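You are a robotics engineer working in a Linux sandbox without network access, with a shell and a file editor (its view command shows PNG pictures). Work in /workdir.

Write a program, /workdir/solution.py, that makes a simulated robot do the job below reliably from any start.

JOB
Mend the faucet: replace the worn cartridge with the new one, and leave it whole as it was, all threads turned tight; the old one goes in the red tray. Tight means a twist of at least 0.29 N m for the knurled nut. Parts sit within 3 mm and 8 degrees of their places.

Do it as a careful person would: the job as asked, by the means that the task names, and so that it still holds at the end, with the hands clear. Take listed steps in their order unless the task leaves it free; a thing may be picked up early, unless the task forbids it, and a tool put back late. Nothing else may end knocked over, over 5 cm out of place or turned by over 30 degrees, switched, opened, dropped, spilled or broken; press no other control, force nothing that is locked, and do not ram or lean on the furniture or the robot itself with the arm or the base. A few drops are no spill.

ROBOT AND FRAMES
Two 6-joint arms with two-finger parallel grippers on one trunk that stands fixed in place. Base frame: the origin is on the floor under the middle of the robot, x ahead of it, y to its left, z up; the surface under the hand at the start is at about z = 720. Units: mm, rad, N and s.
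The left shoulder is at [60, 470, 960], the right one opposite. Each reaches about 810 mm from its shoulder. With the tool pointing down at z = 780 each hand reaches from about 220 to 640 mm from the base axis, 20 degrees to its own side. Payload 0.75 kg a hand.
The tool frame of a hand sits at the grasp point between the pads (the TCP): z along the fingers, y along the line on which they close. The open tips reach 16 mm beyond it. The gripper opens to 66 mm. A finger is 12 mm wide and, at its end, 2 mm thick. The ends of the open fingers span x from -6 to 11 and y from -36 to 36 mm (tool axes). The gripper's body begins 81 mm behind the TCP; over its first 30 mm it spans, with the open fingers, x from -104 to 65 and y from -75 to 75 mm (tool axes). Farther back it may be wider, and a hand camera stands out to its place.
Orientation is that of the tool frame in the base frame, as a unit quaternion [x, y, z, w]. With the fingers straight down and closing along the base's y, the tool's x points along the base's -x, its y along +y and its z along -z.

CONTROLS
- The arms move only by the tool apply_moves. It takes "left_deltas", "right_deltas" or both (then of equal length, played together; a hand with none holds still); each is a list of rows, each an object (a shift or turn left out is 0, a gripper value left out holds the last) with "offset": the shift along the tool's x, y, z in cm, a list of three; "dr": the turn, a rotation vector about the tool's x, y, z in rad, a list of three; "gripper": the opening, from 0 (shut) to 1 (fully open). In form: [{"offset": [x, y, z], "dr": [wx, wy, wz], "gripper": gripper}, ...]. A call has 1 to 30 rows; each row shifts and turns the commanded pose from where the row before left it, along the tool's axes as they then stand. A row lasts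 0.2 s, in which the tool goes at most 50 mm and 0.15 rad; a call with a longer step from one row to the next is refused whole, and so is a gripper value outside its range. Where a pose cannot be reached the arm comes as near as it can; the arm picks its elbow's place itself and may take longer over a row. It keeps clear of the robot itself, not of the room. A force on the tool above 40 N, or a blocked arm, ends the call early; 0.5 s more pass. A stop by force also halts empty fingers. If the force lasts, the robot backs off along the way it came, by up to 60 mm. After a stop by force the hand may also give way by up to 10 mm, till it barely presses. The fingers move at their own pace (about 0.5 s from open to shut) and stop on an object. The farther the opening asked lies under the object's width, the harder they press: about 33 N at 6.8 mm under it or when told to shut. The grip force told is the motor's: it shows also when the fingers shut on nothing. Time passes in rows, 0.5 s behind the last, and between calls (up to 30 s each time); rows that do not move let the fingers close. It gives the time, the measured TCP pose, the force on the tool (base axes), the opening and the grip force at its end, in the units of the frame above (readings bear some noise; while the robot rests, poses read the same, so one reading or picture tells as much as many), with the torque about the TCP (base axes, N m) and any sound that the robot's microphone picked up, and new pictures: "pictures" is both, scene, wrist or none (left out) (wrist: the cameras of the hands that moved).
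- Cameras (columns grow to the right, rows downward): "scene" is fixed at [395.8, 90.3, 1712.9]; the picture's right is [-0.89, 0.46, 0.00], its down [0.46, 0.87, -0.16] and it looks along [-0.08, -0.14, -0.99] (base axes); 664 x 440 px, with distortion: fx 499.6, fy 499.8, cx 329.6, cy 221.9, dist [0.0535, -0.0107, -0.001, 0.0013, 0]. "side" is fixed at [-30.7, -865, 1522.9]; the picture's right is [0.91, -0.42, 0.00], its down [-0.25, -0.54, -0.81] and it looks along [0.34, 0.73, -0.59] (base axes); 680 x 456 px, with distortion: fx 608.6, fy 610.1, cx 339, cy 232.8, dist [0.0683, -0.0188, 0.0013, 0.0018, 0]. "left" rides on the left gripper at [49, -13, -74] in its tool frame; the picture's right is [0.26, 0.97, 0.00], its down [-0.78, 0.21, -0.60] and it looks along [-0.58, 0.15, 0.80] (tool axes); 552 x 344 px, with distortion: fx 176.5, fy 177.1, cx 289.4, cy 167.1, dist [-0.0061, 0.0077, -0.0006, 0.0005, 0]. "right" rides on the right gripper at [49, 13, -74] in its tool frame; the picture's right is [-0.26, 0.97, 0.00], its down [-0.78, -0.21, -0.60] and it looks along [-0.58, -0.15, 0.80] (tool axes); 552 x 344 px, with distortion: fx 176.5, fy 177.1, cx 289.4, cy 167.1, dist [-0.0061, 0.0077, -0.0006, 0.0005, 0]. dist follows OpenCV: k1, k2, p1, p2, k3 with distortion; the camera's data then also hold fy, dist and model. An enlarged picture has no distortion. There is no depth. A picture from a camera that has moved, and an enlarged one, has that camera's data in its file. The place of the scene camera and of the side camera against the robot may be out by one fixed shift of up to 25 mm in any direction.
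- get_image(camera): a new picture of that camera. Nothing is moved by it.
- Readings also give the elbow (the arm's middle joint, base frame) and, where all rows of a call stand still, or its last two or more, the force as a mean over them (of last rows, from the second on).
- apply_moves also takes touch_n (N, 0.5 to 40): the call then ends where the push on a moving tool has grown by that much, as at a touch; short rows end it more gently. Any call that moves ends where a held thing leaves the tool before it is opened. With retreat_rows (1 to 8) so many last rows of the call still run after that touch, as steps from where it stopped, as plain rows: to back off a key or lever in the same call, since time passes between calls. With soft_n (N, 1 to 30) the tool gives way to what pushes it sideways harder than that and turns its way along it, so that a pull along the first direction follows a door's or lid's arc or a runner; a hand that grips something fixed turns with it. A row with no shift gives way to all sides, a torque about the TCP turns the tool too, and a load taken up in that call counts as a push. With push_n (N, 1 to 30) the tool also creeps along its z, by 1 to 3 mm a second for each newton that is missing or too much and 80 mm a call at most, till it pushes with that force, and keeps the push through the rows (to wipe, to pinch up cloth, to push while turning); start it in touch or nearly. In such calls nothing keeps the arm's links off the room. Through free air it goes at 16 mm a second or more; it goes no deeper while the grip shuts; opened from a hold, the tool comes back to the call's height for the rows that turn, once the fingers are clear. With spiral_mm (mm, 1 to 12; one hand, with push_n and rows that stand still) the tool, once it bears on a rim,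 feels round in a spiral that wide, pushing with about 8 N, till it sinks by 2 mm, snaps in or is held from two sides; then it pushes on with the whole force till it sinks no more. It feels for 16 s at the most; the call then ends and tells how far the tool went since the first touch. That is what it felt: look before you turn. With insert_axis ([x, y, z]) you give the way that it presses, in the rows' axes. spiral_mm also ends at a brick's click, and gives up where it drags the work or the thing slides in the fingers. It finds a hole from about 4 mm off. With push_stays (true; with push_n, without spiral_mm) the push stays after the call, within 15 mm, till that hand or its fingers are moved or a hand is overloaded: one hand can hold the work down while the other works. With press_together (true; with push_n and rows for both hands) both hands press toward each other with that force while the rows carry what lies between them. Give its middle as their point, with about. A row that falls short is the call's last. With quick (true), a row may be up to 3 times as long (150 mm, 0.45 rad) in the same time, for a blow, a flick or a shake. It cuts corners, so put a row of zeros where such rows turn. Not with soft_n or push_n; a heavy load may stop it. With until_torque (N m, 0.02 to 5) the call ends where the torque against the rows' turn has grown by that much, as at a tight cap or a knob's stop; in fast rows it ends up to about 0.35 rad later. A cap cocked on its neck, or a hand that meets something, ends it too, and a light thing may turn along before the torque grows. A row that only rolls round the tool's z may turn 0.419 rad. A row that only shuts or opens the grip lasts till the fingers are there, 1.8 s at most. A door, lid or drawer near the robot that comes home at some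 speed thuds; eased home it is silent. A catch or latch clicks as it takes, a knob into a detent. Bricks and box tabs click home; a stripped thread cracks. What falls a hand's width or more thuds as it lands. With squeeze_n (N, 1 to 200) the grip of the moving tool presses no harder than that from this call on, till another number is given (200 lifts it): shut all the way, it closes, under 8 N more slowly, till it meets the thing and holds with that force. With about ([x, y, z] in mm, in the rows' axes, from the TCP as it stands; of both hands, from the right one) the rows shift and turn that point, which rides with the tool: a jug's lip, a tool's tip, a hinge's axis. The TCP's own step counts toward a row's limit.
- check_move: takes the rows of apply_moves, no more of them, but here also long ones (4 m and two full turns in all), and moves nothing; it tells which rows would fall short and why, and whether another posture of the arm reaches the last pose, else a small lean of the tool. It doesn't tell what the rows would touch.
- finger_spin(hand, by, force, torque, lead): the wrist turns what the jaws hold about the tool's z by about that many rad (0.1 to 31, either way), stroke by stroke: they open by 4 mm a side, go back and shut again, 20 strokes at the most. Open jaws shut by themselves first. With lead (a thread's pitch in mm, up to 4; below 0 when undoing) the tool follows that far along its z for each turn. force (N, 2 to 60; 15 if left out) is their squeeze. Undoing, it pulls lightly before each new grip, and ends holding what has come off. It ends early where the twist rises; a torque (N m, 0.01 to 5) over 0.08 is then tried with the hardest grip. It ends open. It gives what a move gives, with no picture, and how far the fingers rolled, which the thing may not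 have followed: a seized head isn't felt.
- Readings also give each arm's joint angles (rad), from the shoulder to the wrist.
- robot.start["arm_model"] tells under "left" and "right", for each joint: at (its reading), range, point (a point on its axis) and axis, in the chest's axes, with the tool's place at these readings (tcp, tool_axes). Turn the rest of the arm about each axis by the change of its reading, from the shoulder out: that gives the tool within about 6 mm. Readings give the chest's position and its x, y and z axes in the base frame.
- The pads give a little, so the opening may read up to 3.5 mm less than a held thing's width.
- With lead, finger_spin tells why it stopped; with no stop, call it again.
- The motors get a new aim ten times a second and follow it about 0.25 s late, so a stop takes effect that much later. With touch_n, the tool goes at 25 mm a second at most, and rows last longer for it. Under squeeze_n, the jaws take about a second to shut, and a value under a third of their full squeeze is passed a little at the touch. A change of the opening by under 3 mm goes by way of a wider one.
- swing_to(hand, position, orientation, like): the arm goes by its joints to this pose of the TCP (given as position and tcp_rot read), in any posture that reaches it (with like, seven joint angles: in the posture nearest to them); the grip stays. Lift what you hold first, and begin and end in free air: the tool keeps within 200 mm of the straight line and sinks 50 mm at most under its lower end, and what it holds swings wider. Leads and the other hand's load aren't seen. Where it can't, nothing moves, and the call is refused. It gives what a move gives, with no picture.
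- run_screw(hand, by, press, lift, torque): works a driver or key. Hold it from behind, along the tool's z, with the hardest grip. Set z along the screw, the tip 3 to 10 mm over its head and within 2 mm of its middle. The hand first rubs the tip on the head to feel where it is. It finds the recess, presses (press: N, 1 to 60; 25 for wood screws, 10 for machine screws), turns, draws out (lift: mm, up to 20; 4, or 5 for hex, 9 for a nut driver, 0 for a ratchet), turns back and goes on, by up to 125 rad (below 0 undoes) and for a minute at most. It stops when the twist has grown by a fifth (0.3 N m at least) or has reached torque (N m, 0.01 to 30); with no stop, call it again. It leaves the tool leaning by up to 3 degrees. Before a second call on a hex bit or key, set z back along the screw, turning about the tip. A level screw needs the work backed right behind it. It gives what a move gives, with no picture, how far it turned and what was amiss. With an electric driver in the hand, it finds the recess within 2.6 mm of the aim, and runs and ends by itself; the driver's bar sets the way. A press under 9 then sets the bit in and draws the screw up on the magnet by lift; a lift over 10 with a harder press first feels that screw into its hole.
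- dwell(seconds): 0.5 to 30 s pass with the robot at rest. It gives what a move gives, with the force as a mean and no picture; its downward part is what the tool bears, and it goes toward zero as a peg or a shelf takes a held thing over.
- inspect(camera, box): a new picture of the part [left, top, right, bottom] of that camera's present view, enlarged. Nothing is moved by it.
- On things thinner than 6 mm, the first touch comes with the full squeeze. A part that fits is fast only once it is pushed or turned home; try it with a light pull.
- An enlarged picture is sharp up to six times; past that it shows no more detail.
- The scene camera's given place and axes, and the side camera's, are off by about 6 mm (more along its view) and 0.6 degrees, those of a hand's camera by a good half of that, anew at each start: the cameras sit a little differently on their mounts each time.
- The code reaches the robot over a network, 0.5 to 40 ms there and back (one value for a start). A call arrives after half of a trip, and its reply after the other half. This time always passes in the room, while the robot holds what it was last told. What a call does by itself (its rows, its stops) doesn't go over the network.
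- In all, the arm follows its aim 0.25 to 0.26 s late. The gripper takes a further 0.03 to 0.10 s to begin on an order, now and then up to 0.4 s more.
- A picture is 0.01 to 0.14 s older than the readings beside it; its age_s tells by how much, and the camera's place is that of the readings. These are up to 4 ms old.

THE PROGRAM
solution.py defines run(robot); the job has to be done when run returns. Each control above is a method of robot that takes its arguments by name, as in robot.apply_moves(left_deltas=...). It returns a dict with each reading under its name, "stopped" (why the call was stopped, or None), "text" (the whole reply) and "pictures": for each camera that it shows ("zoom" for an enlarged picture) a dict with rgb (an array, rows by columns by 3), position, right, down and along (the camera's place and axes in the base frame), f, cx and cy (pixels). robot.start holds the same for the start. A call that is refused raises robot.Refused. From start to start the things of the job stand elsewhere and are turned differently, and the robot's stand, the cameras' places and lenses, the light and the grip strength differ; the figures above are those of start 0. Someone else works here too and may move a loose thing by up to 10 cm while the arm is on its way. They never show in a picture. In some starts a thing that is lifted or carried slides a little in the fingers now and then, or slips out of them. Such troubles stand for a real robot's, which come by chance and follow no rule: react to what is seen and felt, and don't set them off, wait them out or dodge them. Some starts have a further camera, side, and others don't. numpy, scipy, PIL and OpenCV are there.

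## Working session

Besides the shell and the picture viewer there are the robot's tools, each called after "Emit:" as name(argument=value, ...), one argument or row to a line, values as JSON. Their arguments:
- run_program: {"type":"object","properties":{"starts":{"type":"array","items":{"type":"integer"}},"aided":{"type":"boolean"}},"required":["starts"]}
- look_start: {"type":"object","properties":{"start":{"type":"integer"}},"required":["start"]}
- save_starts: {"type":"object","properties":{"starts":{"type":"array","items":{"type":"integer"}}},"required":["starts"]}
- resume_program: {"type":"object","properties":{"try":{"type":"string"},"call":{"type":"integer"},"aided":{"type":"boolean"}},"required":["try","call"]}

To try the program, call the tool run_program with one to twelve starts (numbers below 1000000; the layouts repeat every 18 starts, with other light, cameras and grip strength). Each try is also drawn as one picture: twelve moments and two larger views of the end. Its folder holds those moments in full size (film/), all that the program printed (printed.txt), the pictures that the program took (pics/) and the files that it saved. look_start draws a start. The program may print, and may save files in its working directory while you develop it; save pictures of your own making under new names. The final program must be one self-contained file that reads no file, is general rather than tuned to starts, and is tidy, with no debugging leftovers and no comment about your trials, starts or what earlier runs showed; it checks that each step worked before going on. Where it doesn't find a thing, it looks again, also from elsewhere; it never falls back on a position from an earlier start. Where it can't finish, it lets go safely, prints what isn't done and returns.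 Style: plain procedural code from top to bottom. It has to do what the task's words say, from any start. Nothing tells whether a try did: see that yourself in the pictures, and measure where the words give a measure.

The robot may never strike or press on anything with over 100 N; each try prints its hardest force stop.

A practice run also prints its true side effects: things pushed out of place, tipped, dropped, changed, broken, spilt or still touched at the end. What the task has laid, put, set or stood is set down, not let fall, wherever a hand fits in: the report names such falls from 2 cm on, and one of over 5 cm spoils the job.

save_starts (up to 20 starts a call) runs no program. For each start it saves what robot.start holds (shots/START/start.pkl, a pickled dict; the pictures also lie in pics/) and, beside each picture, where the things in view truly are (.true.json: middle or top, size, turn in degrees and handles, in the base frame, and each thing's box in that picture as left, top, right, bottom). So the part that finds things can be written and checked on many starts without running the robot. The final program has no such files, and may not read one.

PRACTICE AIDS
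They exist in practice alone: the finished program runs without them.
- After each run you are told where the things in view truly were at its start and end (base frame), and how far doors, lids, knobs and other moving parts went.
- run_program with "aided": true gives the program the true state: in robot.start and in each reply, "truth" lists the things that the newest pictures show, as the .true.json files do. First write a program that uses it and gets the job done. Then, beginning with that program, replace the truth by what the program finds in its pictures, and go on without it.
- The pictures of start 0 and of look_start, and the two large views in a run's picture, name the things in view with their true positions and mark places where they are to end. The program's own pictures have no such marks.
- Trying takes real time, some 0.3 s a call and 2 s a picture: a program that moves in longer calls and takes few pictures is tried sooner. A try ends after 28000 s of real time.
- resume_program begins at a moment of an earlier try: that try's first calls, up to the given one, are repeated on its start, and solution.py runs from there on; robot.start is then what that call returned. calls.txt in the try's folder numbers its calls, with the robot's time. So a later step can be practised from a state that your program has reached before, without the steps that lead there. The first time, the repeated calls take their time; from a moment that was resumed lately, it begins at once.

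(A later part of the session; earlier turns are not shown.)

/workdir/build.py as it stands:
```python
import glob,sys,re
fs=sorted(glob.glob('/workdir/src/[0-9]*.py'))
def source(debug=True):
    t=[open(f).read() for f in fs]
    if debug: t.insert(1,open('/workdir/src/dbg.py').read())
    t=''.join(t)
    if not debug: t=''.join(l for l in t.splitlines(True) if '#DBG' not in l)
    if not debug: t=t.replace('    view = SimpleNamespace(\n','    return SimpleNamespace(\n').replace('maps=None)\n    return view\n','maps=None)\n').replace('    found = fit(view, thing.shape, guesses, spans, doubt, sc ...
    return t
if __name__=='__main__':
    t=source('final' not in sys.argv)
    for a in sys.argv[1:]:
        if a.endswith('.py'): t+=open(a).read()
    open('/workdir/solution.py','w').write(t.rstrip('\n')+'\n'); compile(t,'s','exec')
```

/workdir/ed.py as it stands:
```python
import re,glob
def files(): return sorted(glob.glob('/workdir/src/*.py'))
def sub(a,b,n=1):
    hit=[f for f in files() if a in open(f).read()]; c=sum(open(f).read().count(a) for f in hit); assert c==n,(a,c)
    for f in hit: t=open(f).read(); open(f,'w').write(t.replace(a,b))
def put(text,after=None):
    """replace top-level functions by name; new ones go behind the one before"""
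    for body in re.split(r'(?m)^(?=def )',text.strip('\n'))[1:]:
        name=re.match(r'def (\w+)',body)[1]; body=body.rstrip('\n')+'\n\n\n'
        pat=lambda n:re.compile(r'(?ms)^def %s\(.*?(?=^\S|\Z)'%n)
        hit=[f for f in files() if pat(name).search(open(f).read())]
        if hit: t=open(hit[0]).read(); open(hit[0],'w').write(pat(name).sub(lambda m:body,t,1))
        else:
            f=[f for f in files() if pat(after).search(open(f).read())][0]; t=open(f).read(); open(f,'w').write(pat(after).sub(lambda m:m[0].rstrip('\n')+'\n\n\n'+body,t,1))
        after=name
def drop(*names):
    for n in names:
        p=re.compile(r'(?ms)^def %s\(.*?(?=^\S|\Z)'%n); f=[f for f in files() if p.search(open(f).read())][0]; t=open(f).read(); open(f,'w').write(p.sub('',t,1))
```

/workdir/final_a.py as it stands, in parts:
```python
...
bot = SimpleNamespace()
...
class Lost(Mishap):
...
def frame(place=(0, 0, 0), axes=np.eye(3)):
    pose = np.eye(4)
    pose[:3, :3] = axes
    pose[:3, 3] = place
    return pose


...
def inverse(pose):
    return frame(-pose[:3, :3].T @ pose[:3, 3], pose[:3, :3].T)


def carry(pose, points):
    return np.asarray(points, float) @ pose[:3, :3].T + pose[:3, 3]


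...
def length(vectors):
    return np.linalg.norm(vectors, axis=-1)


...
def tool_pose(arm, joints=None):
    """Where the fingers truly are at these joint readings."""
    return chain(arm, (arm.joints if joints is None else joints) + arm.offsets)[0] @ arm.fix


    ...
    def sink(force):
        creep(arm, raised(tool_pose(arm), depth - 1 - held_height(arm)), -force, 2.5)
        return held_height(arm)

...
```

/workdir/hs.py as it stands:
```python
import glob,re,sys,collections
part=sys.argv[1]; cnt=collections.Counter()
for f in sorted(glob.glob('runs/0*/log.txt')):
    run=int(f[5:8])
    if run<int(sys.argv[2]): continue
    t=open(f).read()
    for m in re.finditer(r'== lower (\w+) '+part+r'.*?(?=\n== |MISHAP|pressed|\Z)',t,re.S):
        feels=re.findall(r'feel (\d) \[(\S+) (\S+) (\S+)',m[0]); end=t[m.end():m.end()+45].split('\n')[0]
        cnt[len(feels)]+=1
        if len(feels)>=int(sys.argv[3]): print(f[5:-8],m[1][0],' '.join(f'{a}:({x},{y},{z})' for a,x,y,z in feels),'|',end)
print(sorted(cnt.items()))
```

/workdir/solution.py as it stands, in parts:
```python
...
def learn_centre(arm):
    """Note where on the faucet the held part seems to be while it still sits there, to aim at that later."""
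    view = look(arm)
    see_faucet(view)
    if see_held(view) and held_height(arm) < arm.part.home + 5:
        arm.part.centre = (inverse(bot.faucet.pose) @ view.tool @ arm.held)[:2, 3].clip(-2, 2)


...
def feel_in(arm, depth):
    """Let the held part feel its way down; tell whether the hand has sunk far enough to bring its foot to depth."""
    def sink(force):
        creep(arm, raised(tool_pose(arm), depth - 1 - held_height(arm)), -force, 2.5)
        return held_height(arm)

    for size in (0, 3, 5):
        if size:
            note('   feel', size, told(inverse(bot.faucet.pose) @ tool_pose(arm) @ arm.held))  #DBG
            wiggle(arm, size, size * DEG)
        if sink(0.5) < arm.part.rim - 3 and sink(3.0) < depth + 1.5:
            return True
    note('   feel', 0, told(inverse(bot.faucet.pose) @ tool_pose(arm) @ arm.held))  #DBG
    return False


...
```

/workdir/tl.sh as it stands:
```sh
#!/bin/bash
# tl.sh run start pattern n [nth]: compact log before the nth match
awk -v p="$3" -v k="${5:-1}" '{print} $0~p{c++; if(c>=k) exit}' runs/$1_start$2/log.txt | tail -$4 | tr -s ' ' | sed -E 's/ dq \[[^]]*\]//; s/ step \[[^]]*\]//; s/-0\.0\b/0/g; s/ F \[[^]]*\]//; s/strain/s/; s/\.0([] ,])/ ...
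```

View /workdir/v/a.png

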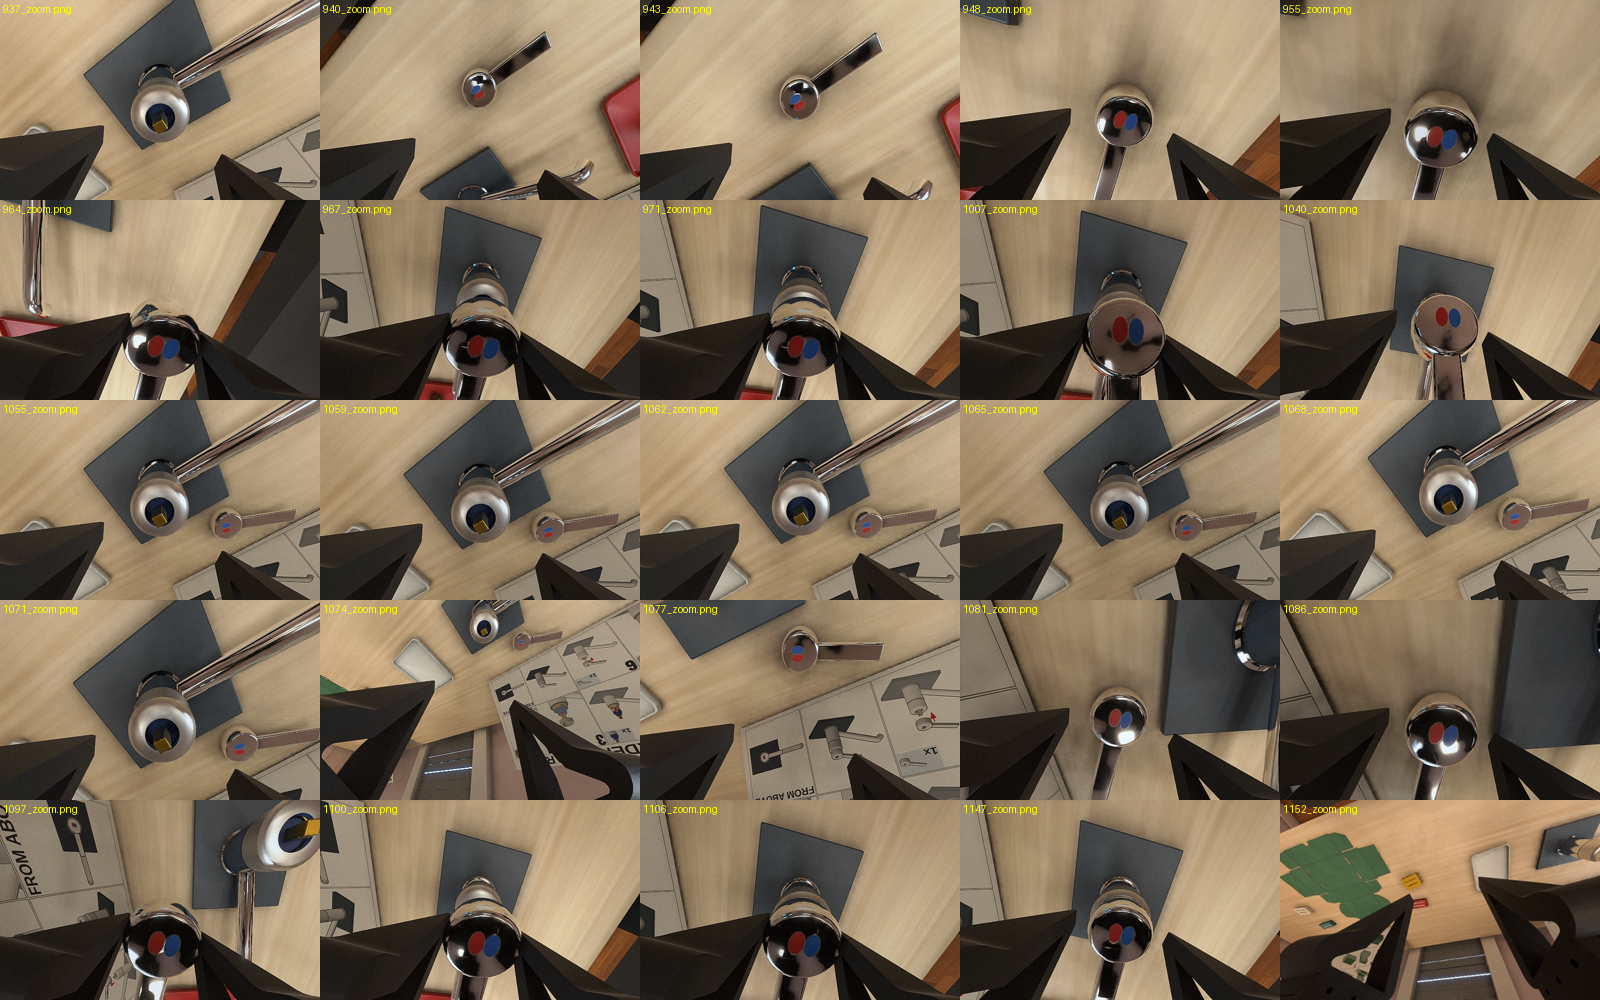

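Emit:
run_program(
  starts=[138,106,102,120,119,137,117],
  aided=true,
)

```text
start 138: the program ran to its end; ended at 1091 s after 902 calls; force stops 0; side effects: none; picture: runs/039_start138/film.png
truly, at the start (base frame, mm): new cartridge middle [293.0, -103.0, 758.0], turned 161.0 degrees; faucet handle middle [445.0, 98.0, 862.0], turned -90.0 degrees; dome cover middle [445.0, 64.0, 826.0], turned -90.0 degrees; scrap top [486.0, 369.0, 724.0], turned -86.0 degrees; spare faucet middle [445.0, 120.0, 770.0], turned -90.0 degrees; white tray middle [472.0, -179.0, 728.0], turned -87.0 degrees
truly, at the end (base frame, mm): new cartridge middle [293.0, -103.0, 758.0], turned 161.0 degrees; faucet handle middle [445.0, 98.0, 862.0], turned -90.0 degrees; dome cover middle [445.0, 64.0, 826.0], turned -90.0 degrees; scrap top [486.0, 369.0, 724.0], turned -86.0 degrees; spare faucet middle [445.0, 119.0, 770.0], turned -90.0 degrees; white tray middle [472.0, -179.0, 728.0], turned -87.0 degrees; faucet leaflet middle [704.0, 201.0, 853.0], turned -86.0 degrees; red tray middle [486.0, 369.0, 728.0], turned -86.0 degrees; tea packet middle [430.0, -490.0, 731.0], turned -82.0 degrees; green welcome box left inner wall middle [326.0, -587.0, 721.0], turned to 0.0 degrees (shut 90.0, open 0.0); chocolate packet middle [540.0, -510.0, 728.0], turned -95.0 degrees
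truly, parts that move: green welcome box left inner wall turns from 90 (shut) to 0 (open) degrees: 0 at the start, 0 to 0 on the way, 0 at the end
Setback: the handle is askew in the fingers.
cycles ok

start 106: the program ran to its end; ended at 1027 s after 859 calls; force stops 3, the hardest at 40 N; side effects: none; picture: runs/039_start106/film.png
truly, at the start (base frame, mm): new cartridge middle [450.0, -254.0, 762.0], turned -77.0 degrees; faucet handle middle [445.0, 48.0, 862.0], turned -90.0 degrees; dome cover middle [445.0, 14.0, 826.0], turned -90.0 degrees; scrap top [311.0, 305.0, 724.0], turned -96.0 degrees; red tray middle [311.0, 305.0, 728.0], turned -96.0 degrees; spare faucet middle [445.0, 70.0, 770.0], turned -90.0 degrees; white tray middle [451.0, -254.0, 728.0], turned -77.0 degrees
truly, at the end (base frame, mm): new cartridge middle [450.0, -254.0, 762.0], turned -77.0 degrees; faucet handle middle [445.0, 48.0, 862.0], turned -90.0 degrees; dome cover middle [445.0, 14.0, 826.0], turned -90.0 degrees; scrap top [311.0, 305.0, 724.0], turned -96.0 degrees; spare faucet middle [445.0, 69.0, 770.0], turned -90.0 degrees; faucet leaflet middle [666.0, -18.0, 853.0], turned -93.0 degrees; white tray middle [451.0, -254.0, 728.0], turned -77.0 degrees; red tray middle [311.0, 305.0, 728.0], turned -96.0 degrees; tea packet middle [430.0, -540.0, 731.0], turned -82.0 degrees
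truly, parts that move: green welcome box left inner wall turns from 90 (shut) to 0 (open) degrees: 0 at the start, 0 to 0 on the way, 0 at the end
Setback: the handle is no longer where it was.
cycles ok

start 102: the program ran to its end; ended at 951 s after 811 calls; force stops 0; side effects: none; picture: runs/039_start102/film.png
truly, at the start (base frame, mm): new cartridge middle [293.0, -103.0, 758.0], turned 161.0 degrees; faucet handle middle [445.0, 98.0, 862.0], turned -90.0 degrees; dome cover middle [445.0, 64.0, 826.0], turned -90.0 degrees; scrap top [486.0, 369.0, 724.0], turned -86.0 degrees; spare faucet middle [445.0, 120.0, 770.0], turned -90.0 degrees; white tray middle [472.0, -179.0, 728.0], turned -87.0 degrees
truly, at the end (base frame, mm): new cartridge middle [293.0, -103.0, 758.0], turned 161.0 degrees; faucet handle middle [445.0, 98.0, 862.0], turned -90.0 degrees; dome cover middle [445.0, 64.0, 826.0], turned -90.0 degrees; scrap top [486.0, 369.0, 724.0], turned -86.0 degrees; spare faucet middle [445.0, 119.0, 770.0], turned -90.0 degrees; white tray middle [472.0, -179.0, 728.0], turned -87.0 degrees; faucet leaflet middle [704.0, 201.0, 853.0], turned -86.0 degrees; red tray middle [486.0, 369.0, 728.0], turned -86.0 degrees; tea packet middle [430.0, -490.0, 731.0], turned -82.0 degrees; green welcome box left inner wall middle [326.0, -587.0, 721.0], turned to 0.0 degrees (shut 90.0, open 0.0); chocolate packet middle [540.0, -510.0, 728.0], turned -95.0 degrees
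truly, parts that move: green welcome box left inner wall turns from 90 (shut) to 0 (open) degrees: 0 at the start, 0 to 0 on the way, 0 at the end
cycles ok

start 120: the program ran to its end; ended at 933 s after 775 calls; force stops 0; side effects: none; picture: runs/039_start120/film.png
truly, at the start (base frame, mm): new cartridge middle [293.0, -103.0, 758.0], turned 161.0 degrees; faucet handle middle [445.0, 98.0, 862.0], turned -90.0 degrees; dome cover middle [445.0, 64.0, 826.0], turned -90.0 degrees; scrap top [486.0, 369.0, 724.0], turned -86.0 degrees; spare faucet middle [445.0, 120.0, 770.0], turned -90.0 degrees; red tray middle [486.0, 369.0, 728.0], turned -86.0 degrees; faucet leaflet middle [704.0, 201.0, 853.0], turned -86.0 degrees; white tray middle [472.0, -179.0, 728.0], turned -87.0 degrees
truly, at the end (base frame, mm): new cartridge middle [293.0, -103.0, 758.0], turned 161.0 degrees; faucet handle middle [445.0, 98.0, 862.0], turned -90.0 degrees; dome cover middle [445.0, 64.0, 826.0], turned -90.0 degrees; scrap top [486.0, 369.0, 724.0], turned -86.0 degrees; spare faucet middle [445.0, 120.0, 770.0], turned -90.0 degrees; white tray middle [472.0, -179.0, 728.0], turned -87.0 degrees; faucet leaflet middle [704.0, 201.0, 853.0], turned -86.0 degrees; red tray middle [486.0, 369.0, 728.0], turned -86.0 degrees; tea packet middle [430.0, -490.0, 731.0], turned -82.0 degrees; green welcome box left inner wall middle [326.0, -587.0, 721.0], turned to 0.0 degrees (shut 90.0, open 0.0); chocolate packet middle [540.0, -510.0, 728.0], turned -95.0 degrees
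truly, parts that move: green welcome box left inner wall turns from 90 (shut) to 0 (open) degrees: 0 at the start, 0 to 0 on the way, 0 at the end
cycles ok

start 119: the program ran to its end; ended at 895 s after 803 calls; force stops 0; side effects: none; picture: runs/039_start119/film.png
truly, at the start (base frame, mm): new cartridge middle [556.0, -274.0, 758.0], turned 89.0 degrees; faucet handle middle [495.0, -52.0, 862.0], turned -90.0 degrees; dome cover middle [495.0, -86.0, 826.0], turned -90.0 degrees; scrap top [517.0, 275.0, 724.0], turned -84.0 degrees; spare faucet middle [495.0, -30.0, 770.0], turned -90.0 degrees; red tray middle [517.0, 275.0, 728.0], turned -84.0 degrees; white tray middle [402.0, -369.0, 728.0], turned -80.0 degrees
truly, at the end (base frame, mm): new cartridge middle [556.0, -274.0, 758.0], turned 89.0 degrees; faucet handle middle [495.0, -52.0, 862.0], turned -90.0 degrees; dome cover middle [495.0, -86.0, 826.0], turned -90.0 degrees; scrap top [517.0, 275.0, 724.0], turned -84.0 degrees; spare faucet middle [495.0, -31.0, 770.0], turned -90.0 degrees; faucet leaflet middle [765.0, 20.0, 853.0], turned -82.0 degrees; white tray middle [402.0, -369.0, 728.0], turned -80.0 degrees; red tray middle [517.0, 275.0, 728.0], turned -84.0 degrees; side rail middle [490.0, 561.0, 742.0], turned 0.0 degrees
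Setback: the handle slipped out of the fingers.
cycles ok

start 137: the program ran to its end; ended at 975 s after 872 calls; force stops 2, the hardest at 40 N; side effects: none; picture: runs/039_start137/film.png
truly, at the start (base frame, mm): new cartridge middle [556.0, -273.0, 758.0], turned 89.0 degrees; faucet handle middle [495.0, -52.0, 862.0], turned -90.0 degrees; dome cover middle [495.0, -86.0, 826.0], turned -90.0 degrees; scrap top [517.0, 275.0, 724.0], turned -84.0 degrees; white tray middle [402.0, -368.0, 728.0], turned -80.0 degrees; spare faucet middle [495.0, -30.0, 770.0], turned -90.0 degrees; red tray middle [517.0, 275.0, 728.0], turned -84.0 degrees
truly, at the end (base frame, mm): new cartridge middle [556.0, -273.0, 758.0], turned 89.0 degrees; faucet handle middle [495.0, -54.0, 862.0], turned -91.0 degrees; dome cover middle [494.0, -88.0, 826.0], turned -91.0 degrees; scrap top [517.0, 275.0, 724.0], turned -84.0 degrees; spare faucet middle [495.0, -32.0, 770.0], turned -91.0 degrees; faucet leaflet middle [765.0, 20.0, 853.0], turned -82.0 degrees; white tray middle [402.0, -368.0, 728.0], turned -80.0 degrees; red tray middle [517.0, 275.0, 728.0], turned -84.0 degrees; side rail middle [490.0, 561.0, 742.0], turned 0.0 degrees
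Setback: the handle is askew in the fingers.
cycles ok

start 117: the program ran to its end; ended at 881 s after 807 calls; force stops 2, the hardest at 40 N; side effects: none; picture: runs/039_start117/film.png
truly, at the start (base frame, mm): new cartridge middle [479.0, -188.0, 758.0], turned -73.0 degrees; faucet handle middle [395.0, -2.0, 862.0], turned -90.0 degrees; dome cover middle [395.0, -36.0, 826.0], turned -90.0 degrees; scrap top [408.0, 347.0, 724.0], turned -91.0 degrees; spare faucet middle [395.0, 20.0, 770.0], turned -90.0 degrees; white tray middle [336.0, -271.0, 728.0], turned -60.0 degrees; faucet leaflet middle [647.0, -93.0, 853.0], turned -90.0 degrees; red tray middle [408.0, 347.0, 728.0], turned -91.0 degrees
truly, at the end (base frame, mm): new cartridge middle [479.0, -188.0, 758.0], turned -73.0 degrees; faucet handle middle [395.0, -2.0, 862.0], turned -89.0 degrees; dome cover middle [395.0, -36.0, 826.0], turned -90.0 degrees; scrap top [408.0, 347.0, 724.0], turned -91.0 degrees; spare faucet middle [395.0, 20.0, 770.0], turned -90.0 degrees; faucet leaflet middle [647.0, -93.0, 853.0], turned -90.0 degrees; white tray middle [336.0, -271.0, 728.0], turned -60.0 degrees; red tray middle [408.0, 347.0, 728.0], turned -91.0 degrees; side rail middle [390.0, 611.0, 742.0], turned 0.0 degrees
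truly, parts that move: green welcome box left inner wall turns from 90 (shut) to 0 (open) degrees: 0 at the start, 0 to 0 on the way, 0 at the end; green welcome box left lid wing turns from 90 (shut) to 0 (open) degrees: 0 at the start, 0 to 0 on the way, 0 at the end; green welcome box left wall top turns from 90 (shut) to 0 (open) degrees: 0 at the start, 0 to 0 on the way, 0 at the end; green welcome box left back ear turns from 90 (shut) to 0 (open) degrees: 0 at the start, 0 to 0 on the way, 0 at the end; green welcome box left outer wall turns from 90 (shut) to 0 (open) degrees: -0 at the start, -0 to -0 on the way, -0 at the end
cycles ok
```

```bash
cd /workdir && python3 hs.py handle 39 2 | cut -c1-150; for s in 138 137 119; do echo "-- $s"; grep "==\|MISHAP\|LEAN\|feel\|pressed\|see.*handle.*TRUE" runs/039_start$s/log.txt | grep -B5 -A5 MISHAP | tr -s ' ' | sed -E 's/\.0([] ,])/\1/g' | cut -c1-110; done; ./tl.sh 039 119 MISHAP 22 | cut -c1-75
```

```text
039_start117 r 3:(1.9,2.4,140.7) 5:(1.1,2.8,140.7) | pressed [-0.8 0.2 126.0 0.7 4.4 0.8]
039_start137 r 3:(1.0,-2.7,140.3) 5:(2.4,-5.4,139.2) 0:(2.0,-2.9,132.1) | MISHAP the handle is askew in the fingers Tra
039_start137 r 3:(-0.3,-0.4,141.4) 5:(0.8,0.5,140.1) | pressed [2.0 -0.1 125.9 0.5 0.8 0.2]
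039_start138 l 3:(-0.3,-1.2,140.6) 5:(-0.6,-4.9,136.0) 0:(-1.3,-2.9,131.0) | MISHAP the handle is askew in the fingers Tra
039_start138 l 3:(0.0,-2.2,139.7) 5:(-0.6,1.6,128.8) | pressed [-0.3 2.1 125.7 0.7 -1.5 1.0]
039_start138 l 3:(0.2,1.8,139.6) 5:(-0.1,1.1,138.3) | pressed [-0.2 2.0 125.3 0.7 -2.4 1.3]
[(0, 12), (1, 19), (2, 4), (3, 2)]
-- 138
 feel 5 [-0.6 -4.9 136 -0.1 0.2 -0.2]
 feel 0 [-1.3 -2.9 131 0.1 -0.4 -1]
 see 51 handle q 0.54 [442.6 63.4 870.3 -0.4 -12.4 0.9] TRUE [440, 81, 911] -83 33 [865, 958]
 see 51 handle q 0.63 [442.2 68 870.8 -0.1 -24.9 2.6] TRUE [440, 81, 911] -83 33 [865, 958]
 LEAN True [-2.8 -0.1 151.6 -0.3 -24.9 2.2]
MISHAP the handle is askew in the fingers Traceback (most recent call last):
 see 53 handle q 0.78 [309.4 192 900.7 1.5 -1.8 3.1] TRUE [310, 221, 927] -86 8 [902, 952]
== put_down left handle 314.4 [310 192 720 0 0 0.4]
 see 54 handle q 0.79 [313.8 190.7 746.6 -0.6 -2.3 1] TRUE [315, 220, 771] -88 8 [746, 795]
 see 55 handle q 0.78 [311 188.3 716.6 0.2 2.2 8] TRUE [307, 218, 737] -82 0 [720, 755]
== find handle 351.6
-- 137
 feel 5 [2.4 -5.4 139.2 0.2 0.4 -0.9]
 feel 0 [2 -2.9 132.1 0.4 0.2 -0]
 see 137 handle q 0.69 [490.1 -87 874.7 0.1 -14.8 1.1] TRUE [494, -62, 905] -90 24 [867, 944]
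 see 137 handle q 0.71 [490.3 -84.1 874.5 0.1 -19.2 0.9] TRUE [494, -62, 905] -90 24 [867, 944]
 LEAN True [0 0.5 155.1 -0.3 -19.2 0.1]
MISHAP the handle is askew in the fingers Traceback (most recent call last):
 see 139 handle q 0.71 [314.6 -139.2 897.8 -0.3 -6 0.2] TRUE [317, -111, 917] -90 4 [896, 938]
== put_down right handle 863.9 [316 -141 720 0 0 0.9]
 see 140 handle q 0.76 [313.9 -140.8 743.2 0.1 -0.7 1.4] TRUE [318, -113, 760] -89 2 [740, 780]
 see 141 handle q 0.73 [314.7 -141.8 718.9 -2.2 -2.9 3.6] TRUE [318, -114, 737] -90 0 [720, 755]
== find handle 894.8
-- 119
 see 61 handle q 0.78 [315 -129.6 715.5 -0.4 1.5 -0.7] TRUE [317, -97, 737] -90 0 [720, 755]
 see 62 handle q 0.85 [314.1 -129.3 719.5 -1 0.1 0.3] TRUE [317, -97, 737] -90 0 [720, 755]
== pick_up right handle 338.6 [4.4 -0 21.9 -8 0 90]
 see 63 handle q 0.81 [312.3 -127.6 720 -0.8 -1.9 0.9] TRUE [317, -97, 737] -90 0 [720, 755]
 see 64 handle q 0.81 [312.1 -127.3 719.9 -0.7 -1.9 0.8] TRUE [317, -97, 737] -90 0 [720, 755]
MISHAP the handle slipped out of the fingers Traceback (most recent call last):
== find handle 380.3
 see 67 handle q 0.33 [327.8 -138.7 723.5 -1.5 -1.6 -68.4] TRUE [362, -145, 737] -140 0 [720, 755]
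 see 67 handle q 0.29 [326 -140.1 746.6 3.8 3.1 -73.5] TRUE [362, -145, 737] -140 0 [720, 755]
 see 67 handle q 0.26 [317.8 -131.1 746.3 35.2 -42.8 -50.5] TRUE [362, -145, 737] -140 0 [720, 755]
 see 67 handle q 0.38 [327.1 -150.1 743.1 -9.8 54.7 -81.5] TRUE [362, -145, 737] -140 0 [720, 755]
 . 350.6 r 4 [311.6 -128.7 753.9] lag [-4 5 -2 -1 8 -1] 0.08 w 64.5 0.1  nu
 . 351.6 r 2 [311.7 -127.4 751] lag [-2 4 -1 -5 7 3] 0 w 64.5 0  nudge [0.4
 crept [0.3 0.4 -0.8 -0.3 0.8 -0.1] s 0.0
 see 64 handle q 0.81 [312.1 -127.3 719.9 -0.7 -1.9 0.8] TRUE [317, -97, 73
 . 352.9 r 2 [312 -127.1 748.3] lag [0 4 3 -3 4 1] 0.1 w 64.5 0.1  nudge [2
 . 353.8 r 2 [312.4 -126.1 747.9] lag [0 -1 5 -3 -1 -3] 0.11 w 64.5 0.1  nu
 . 354.8 r 2 [311.4 -128 744.6] lag [0 0 9 -7 -3 5] -0.08 w 64.5 0.1  nudge
 crept [0.5 1.3 -1 -0.2 0.6 0.2] s 0.0
 . 355.5 r 1 [310.8 -127.7 743.2] lag [1 3 10 -6 -3 4] 0 w 64.5 0  nudge [0
 . 356.2 r 1 [311.5 -126.9 743.7] lag [1 3 8 -8 2 7] 0 w 64.5 0.1  nudge [1
 settled [0.4 0.2 -1.5 -0.2 0.5 0] 2
 . 357.7 r 1 [311.8 -126.8 743.7] lag [1 4 6 -8 5 5] 0.02 w 42.6 32.9 
 . 360.4 r 13 [314.6 -124.2 888.3] lag [-4 90 63 12 -118 -20] 0.04 w 0 24.5
 set_aim 361.1 [0 20 7 0 4 0] 
MISHAP the handle slipped out of the fingers Traceback (most recent call la
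```

```bash
cd /workdir && cat > e15.py <<'EOF'
from ed import *
sub('''        if sink(0.5) < arm.part.rim - 3 and sink(3.0) < depth + 1.5:
            return True
''','''        if sink(0.5) < arm.part.rim - 3 and sink(3.0) < depth + 1.5:
            return True
        if size and length(held_place(arm)[:2] - arm.part.centre) > 4.5:
            break
''')
put('''
def held_place(arm):
    """Where the held part's foot is, in the faucet's frame."""
    return carry(inverse(bot.faucet.pose) @ tool_pose(arm), arm.held[:3, 3])


def held_height(arm):
    return held_place(arm)[2]
''','lift')
sub("(inverse(bot.faucet.pose) @ view.tool @ arm.held)[:2, 3].clip(-2, 2)","held_place(arm)[:2].clip(-2, 2)")
EOF
python3 e15.py && python3 build.py final && python3 lint.py && awk 'length>120' solution.py; cp solution.py final_b.py; diff final_a.py solution.py | grep '^>' | head -48; rm -f v/a.png
```

```text
unused top: ['run']
red_coloured unused {'wood'}
unused fields {None}
fields read but never set {'swing_to', 'inspect', 'apply_moves', 'x', 'Refused', 'start', 'equations'}
>     return SimpleNamespace(name=name, shape=shape, facings=facings, pose=None, failed_lines=[], centre=(0, 0),
> SLIDE = 25.0
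> def held_place(arm):
>     """Where the held part's foot is, in the faucet's frame."""
>     return carry(inverse(bot.faucet.pose) @ tool_pose(arm), arm.held[:3, 3])
> 
> 
>     return held_place(arm)[2]
> 
> 
> def learn_centre(arm):
>     """Note where on the faucet the held part seems to be while it still sits there, to aim at that later."""
>     view = look(arm)
>     see_faucet(view)
>     if see_held(view) and held_height(arm) < arm.part.home + 5:
>         arm.part.centre = held_place(arm)[:2].clip(-2, 2)
>     if part is bot.handle and part in bot.stack:
>         learn_centre(arm)
>     height = 25 if see_held(look(arm)) else 25 + SLIDE
>     travel(arm, tool_for(arm, raised(spot, height)), 16)
>     doubt = 0 if see_held(look(arm)) else SLIDE
>     if not 1 < creep(arm, tool_for(arm, raised(spot, -18)), -1.5) < 30 + doubt:
> def feel_in(arm, depth):
>     """Let the held part feel its way down; tell whether the hand has sunk far enough to bring its foot to depth."""
>     def sink(force):
>         creep(arm, raised(tool_pose(arm), depth - 1 - held_height(arm)), -force, 2.5)
>         return held_height(arm)
> 
>     for size in (0, 3, 5):
>         if size:
>             wiggle(arm, size, size * DEG)
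>         if sink(0.5) < arm.part.rim - 3 and sink(3.0) < depth + 1.5:
>             return True
>         if size and length(held_place(arm)[:2] - arm.part.centre) > 4.5:
>             break
>     return False
> 
> 
>         return tool_for(arm, bot.faucet.pose @ frame((*part.centre, height)))
>     def looks_straight(tolerance):
>         seen = see_held(view)
>         return seen and length(error_to(arm, goal(part.rim))[3:5]) < tolerance
>     if not looks_straight(3 * ASKEW):
>         raise Mishap(f'the {part.name} is askew in the fingers')
>     clear = max(152 * bool(bot.stack), part.rim + 15)
>     for _ in range(5):
>         if not looks_straight(1.4 * ASKEW):
>             raise Mishap(f'the {part.name} is askew in the fingers')
```

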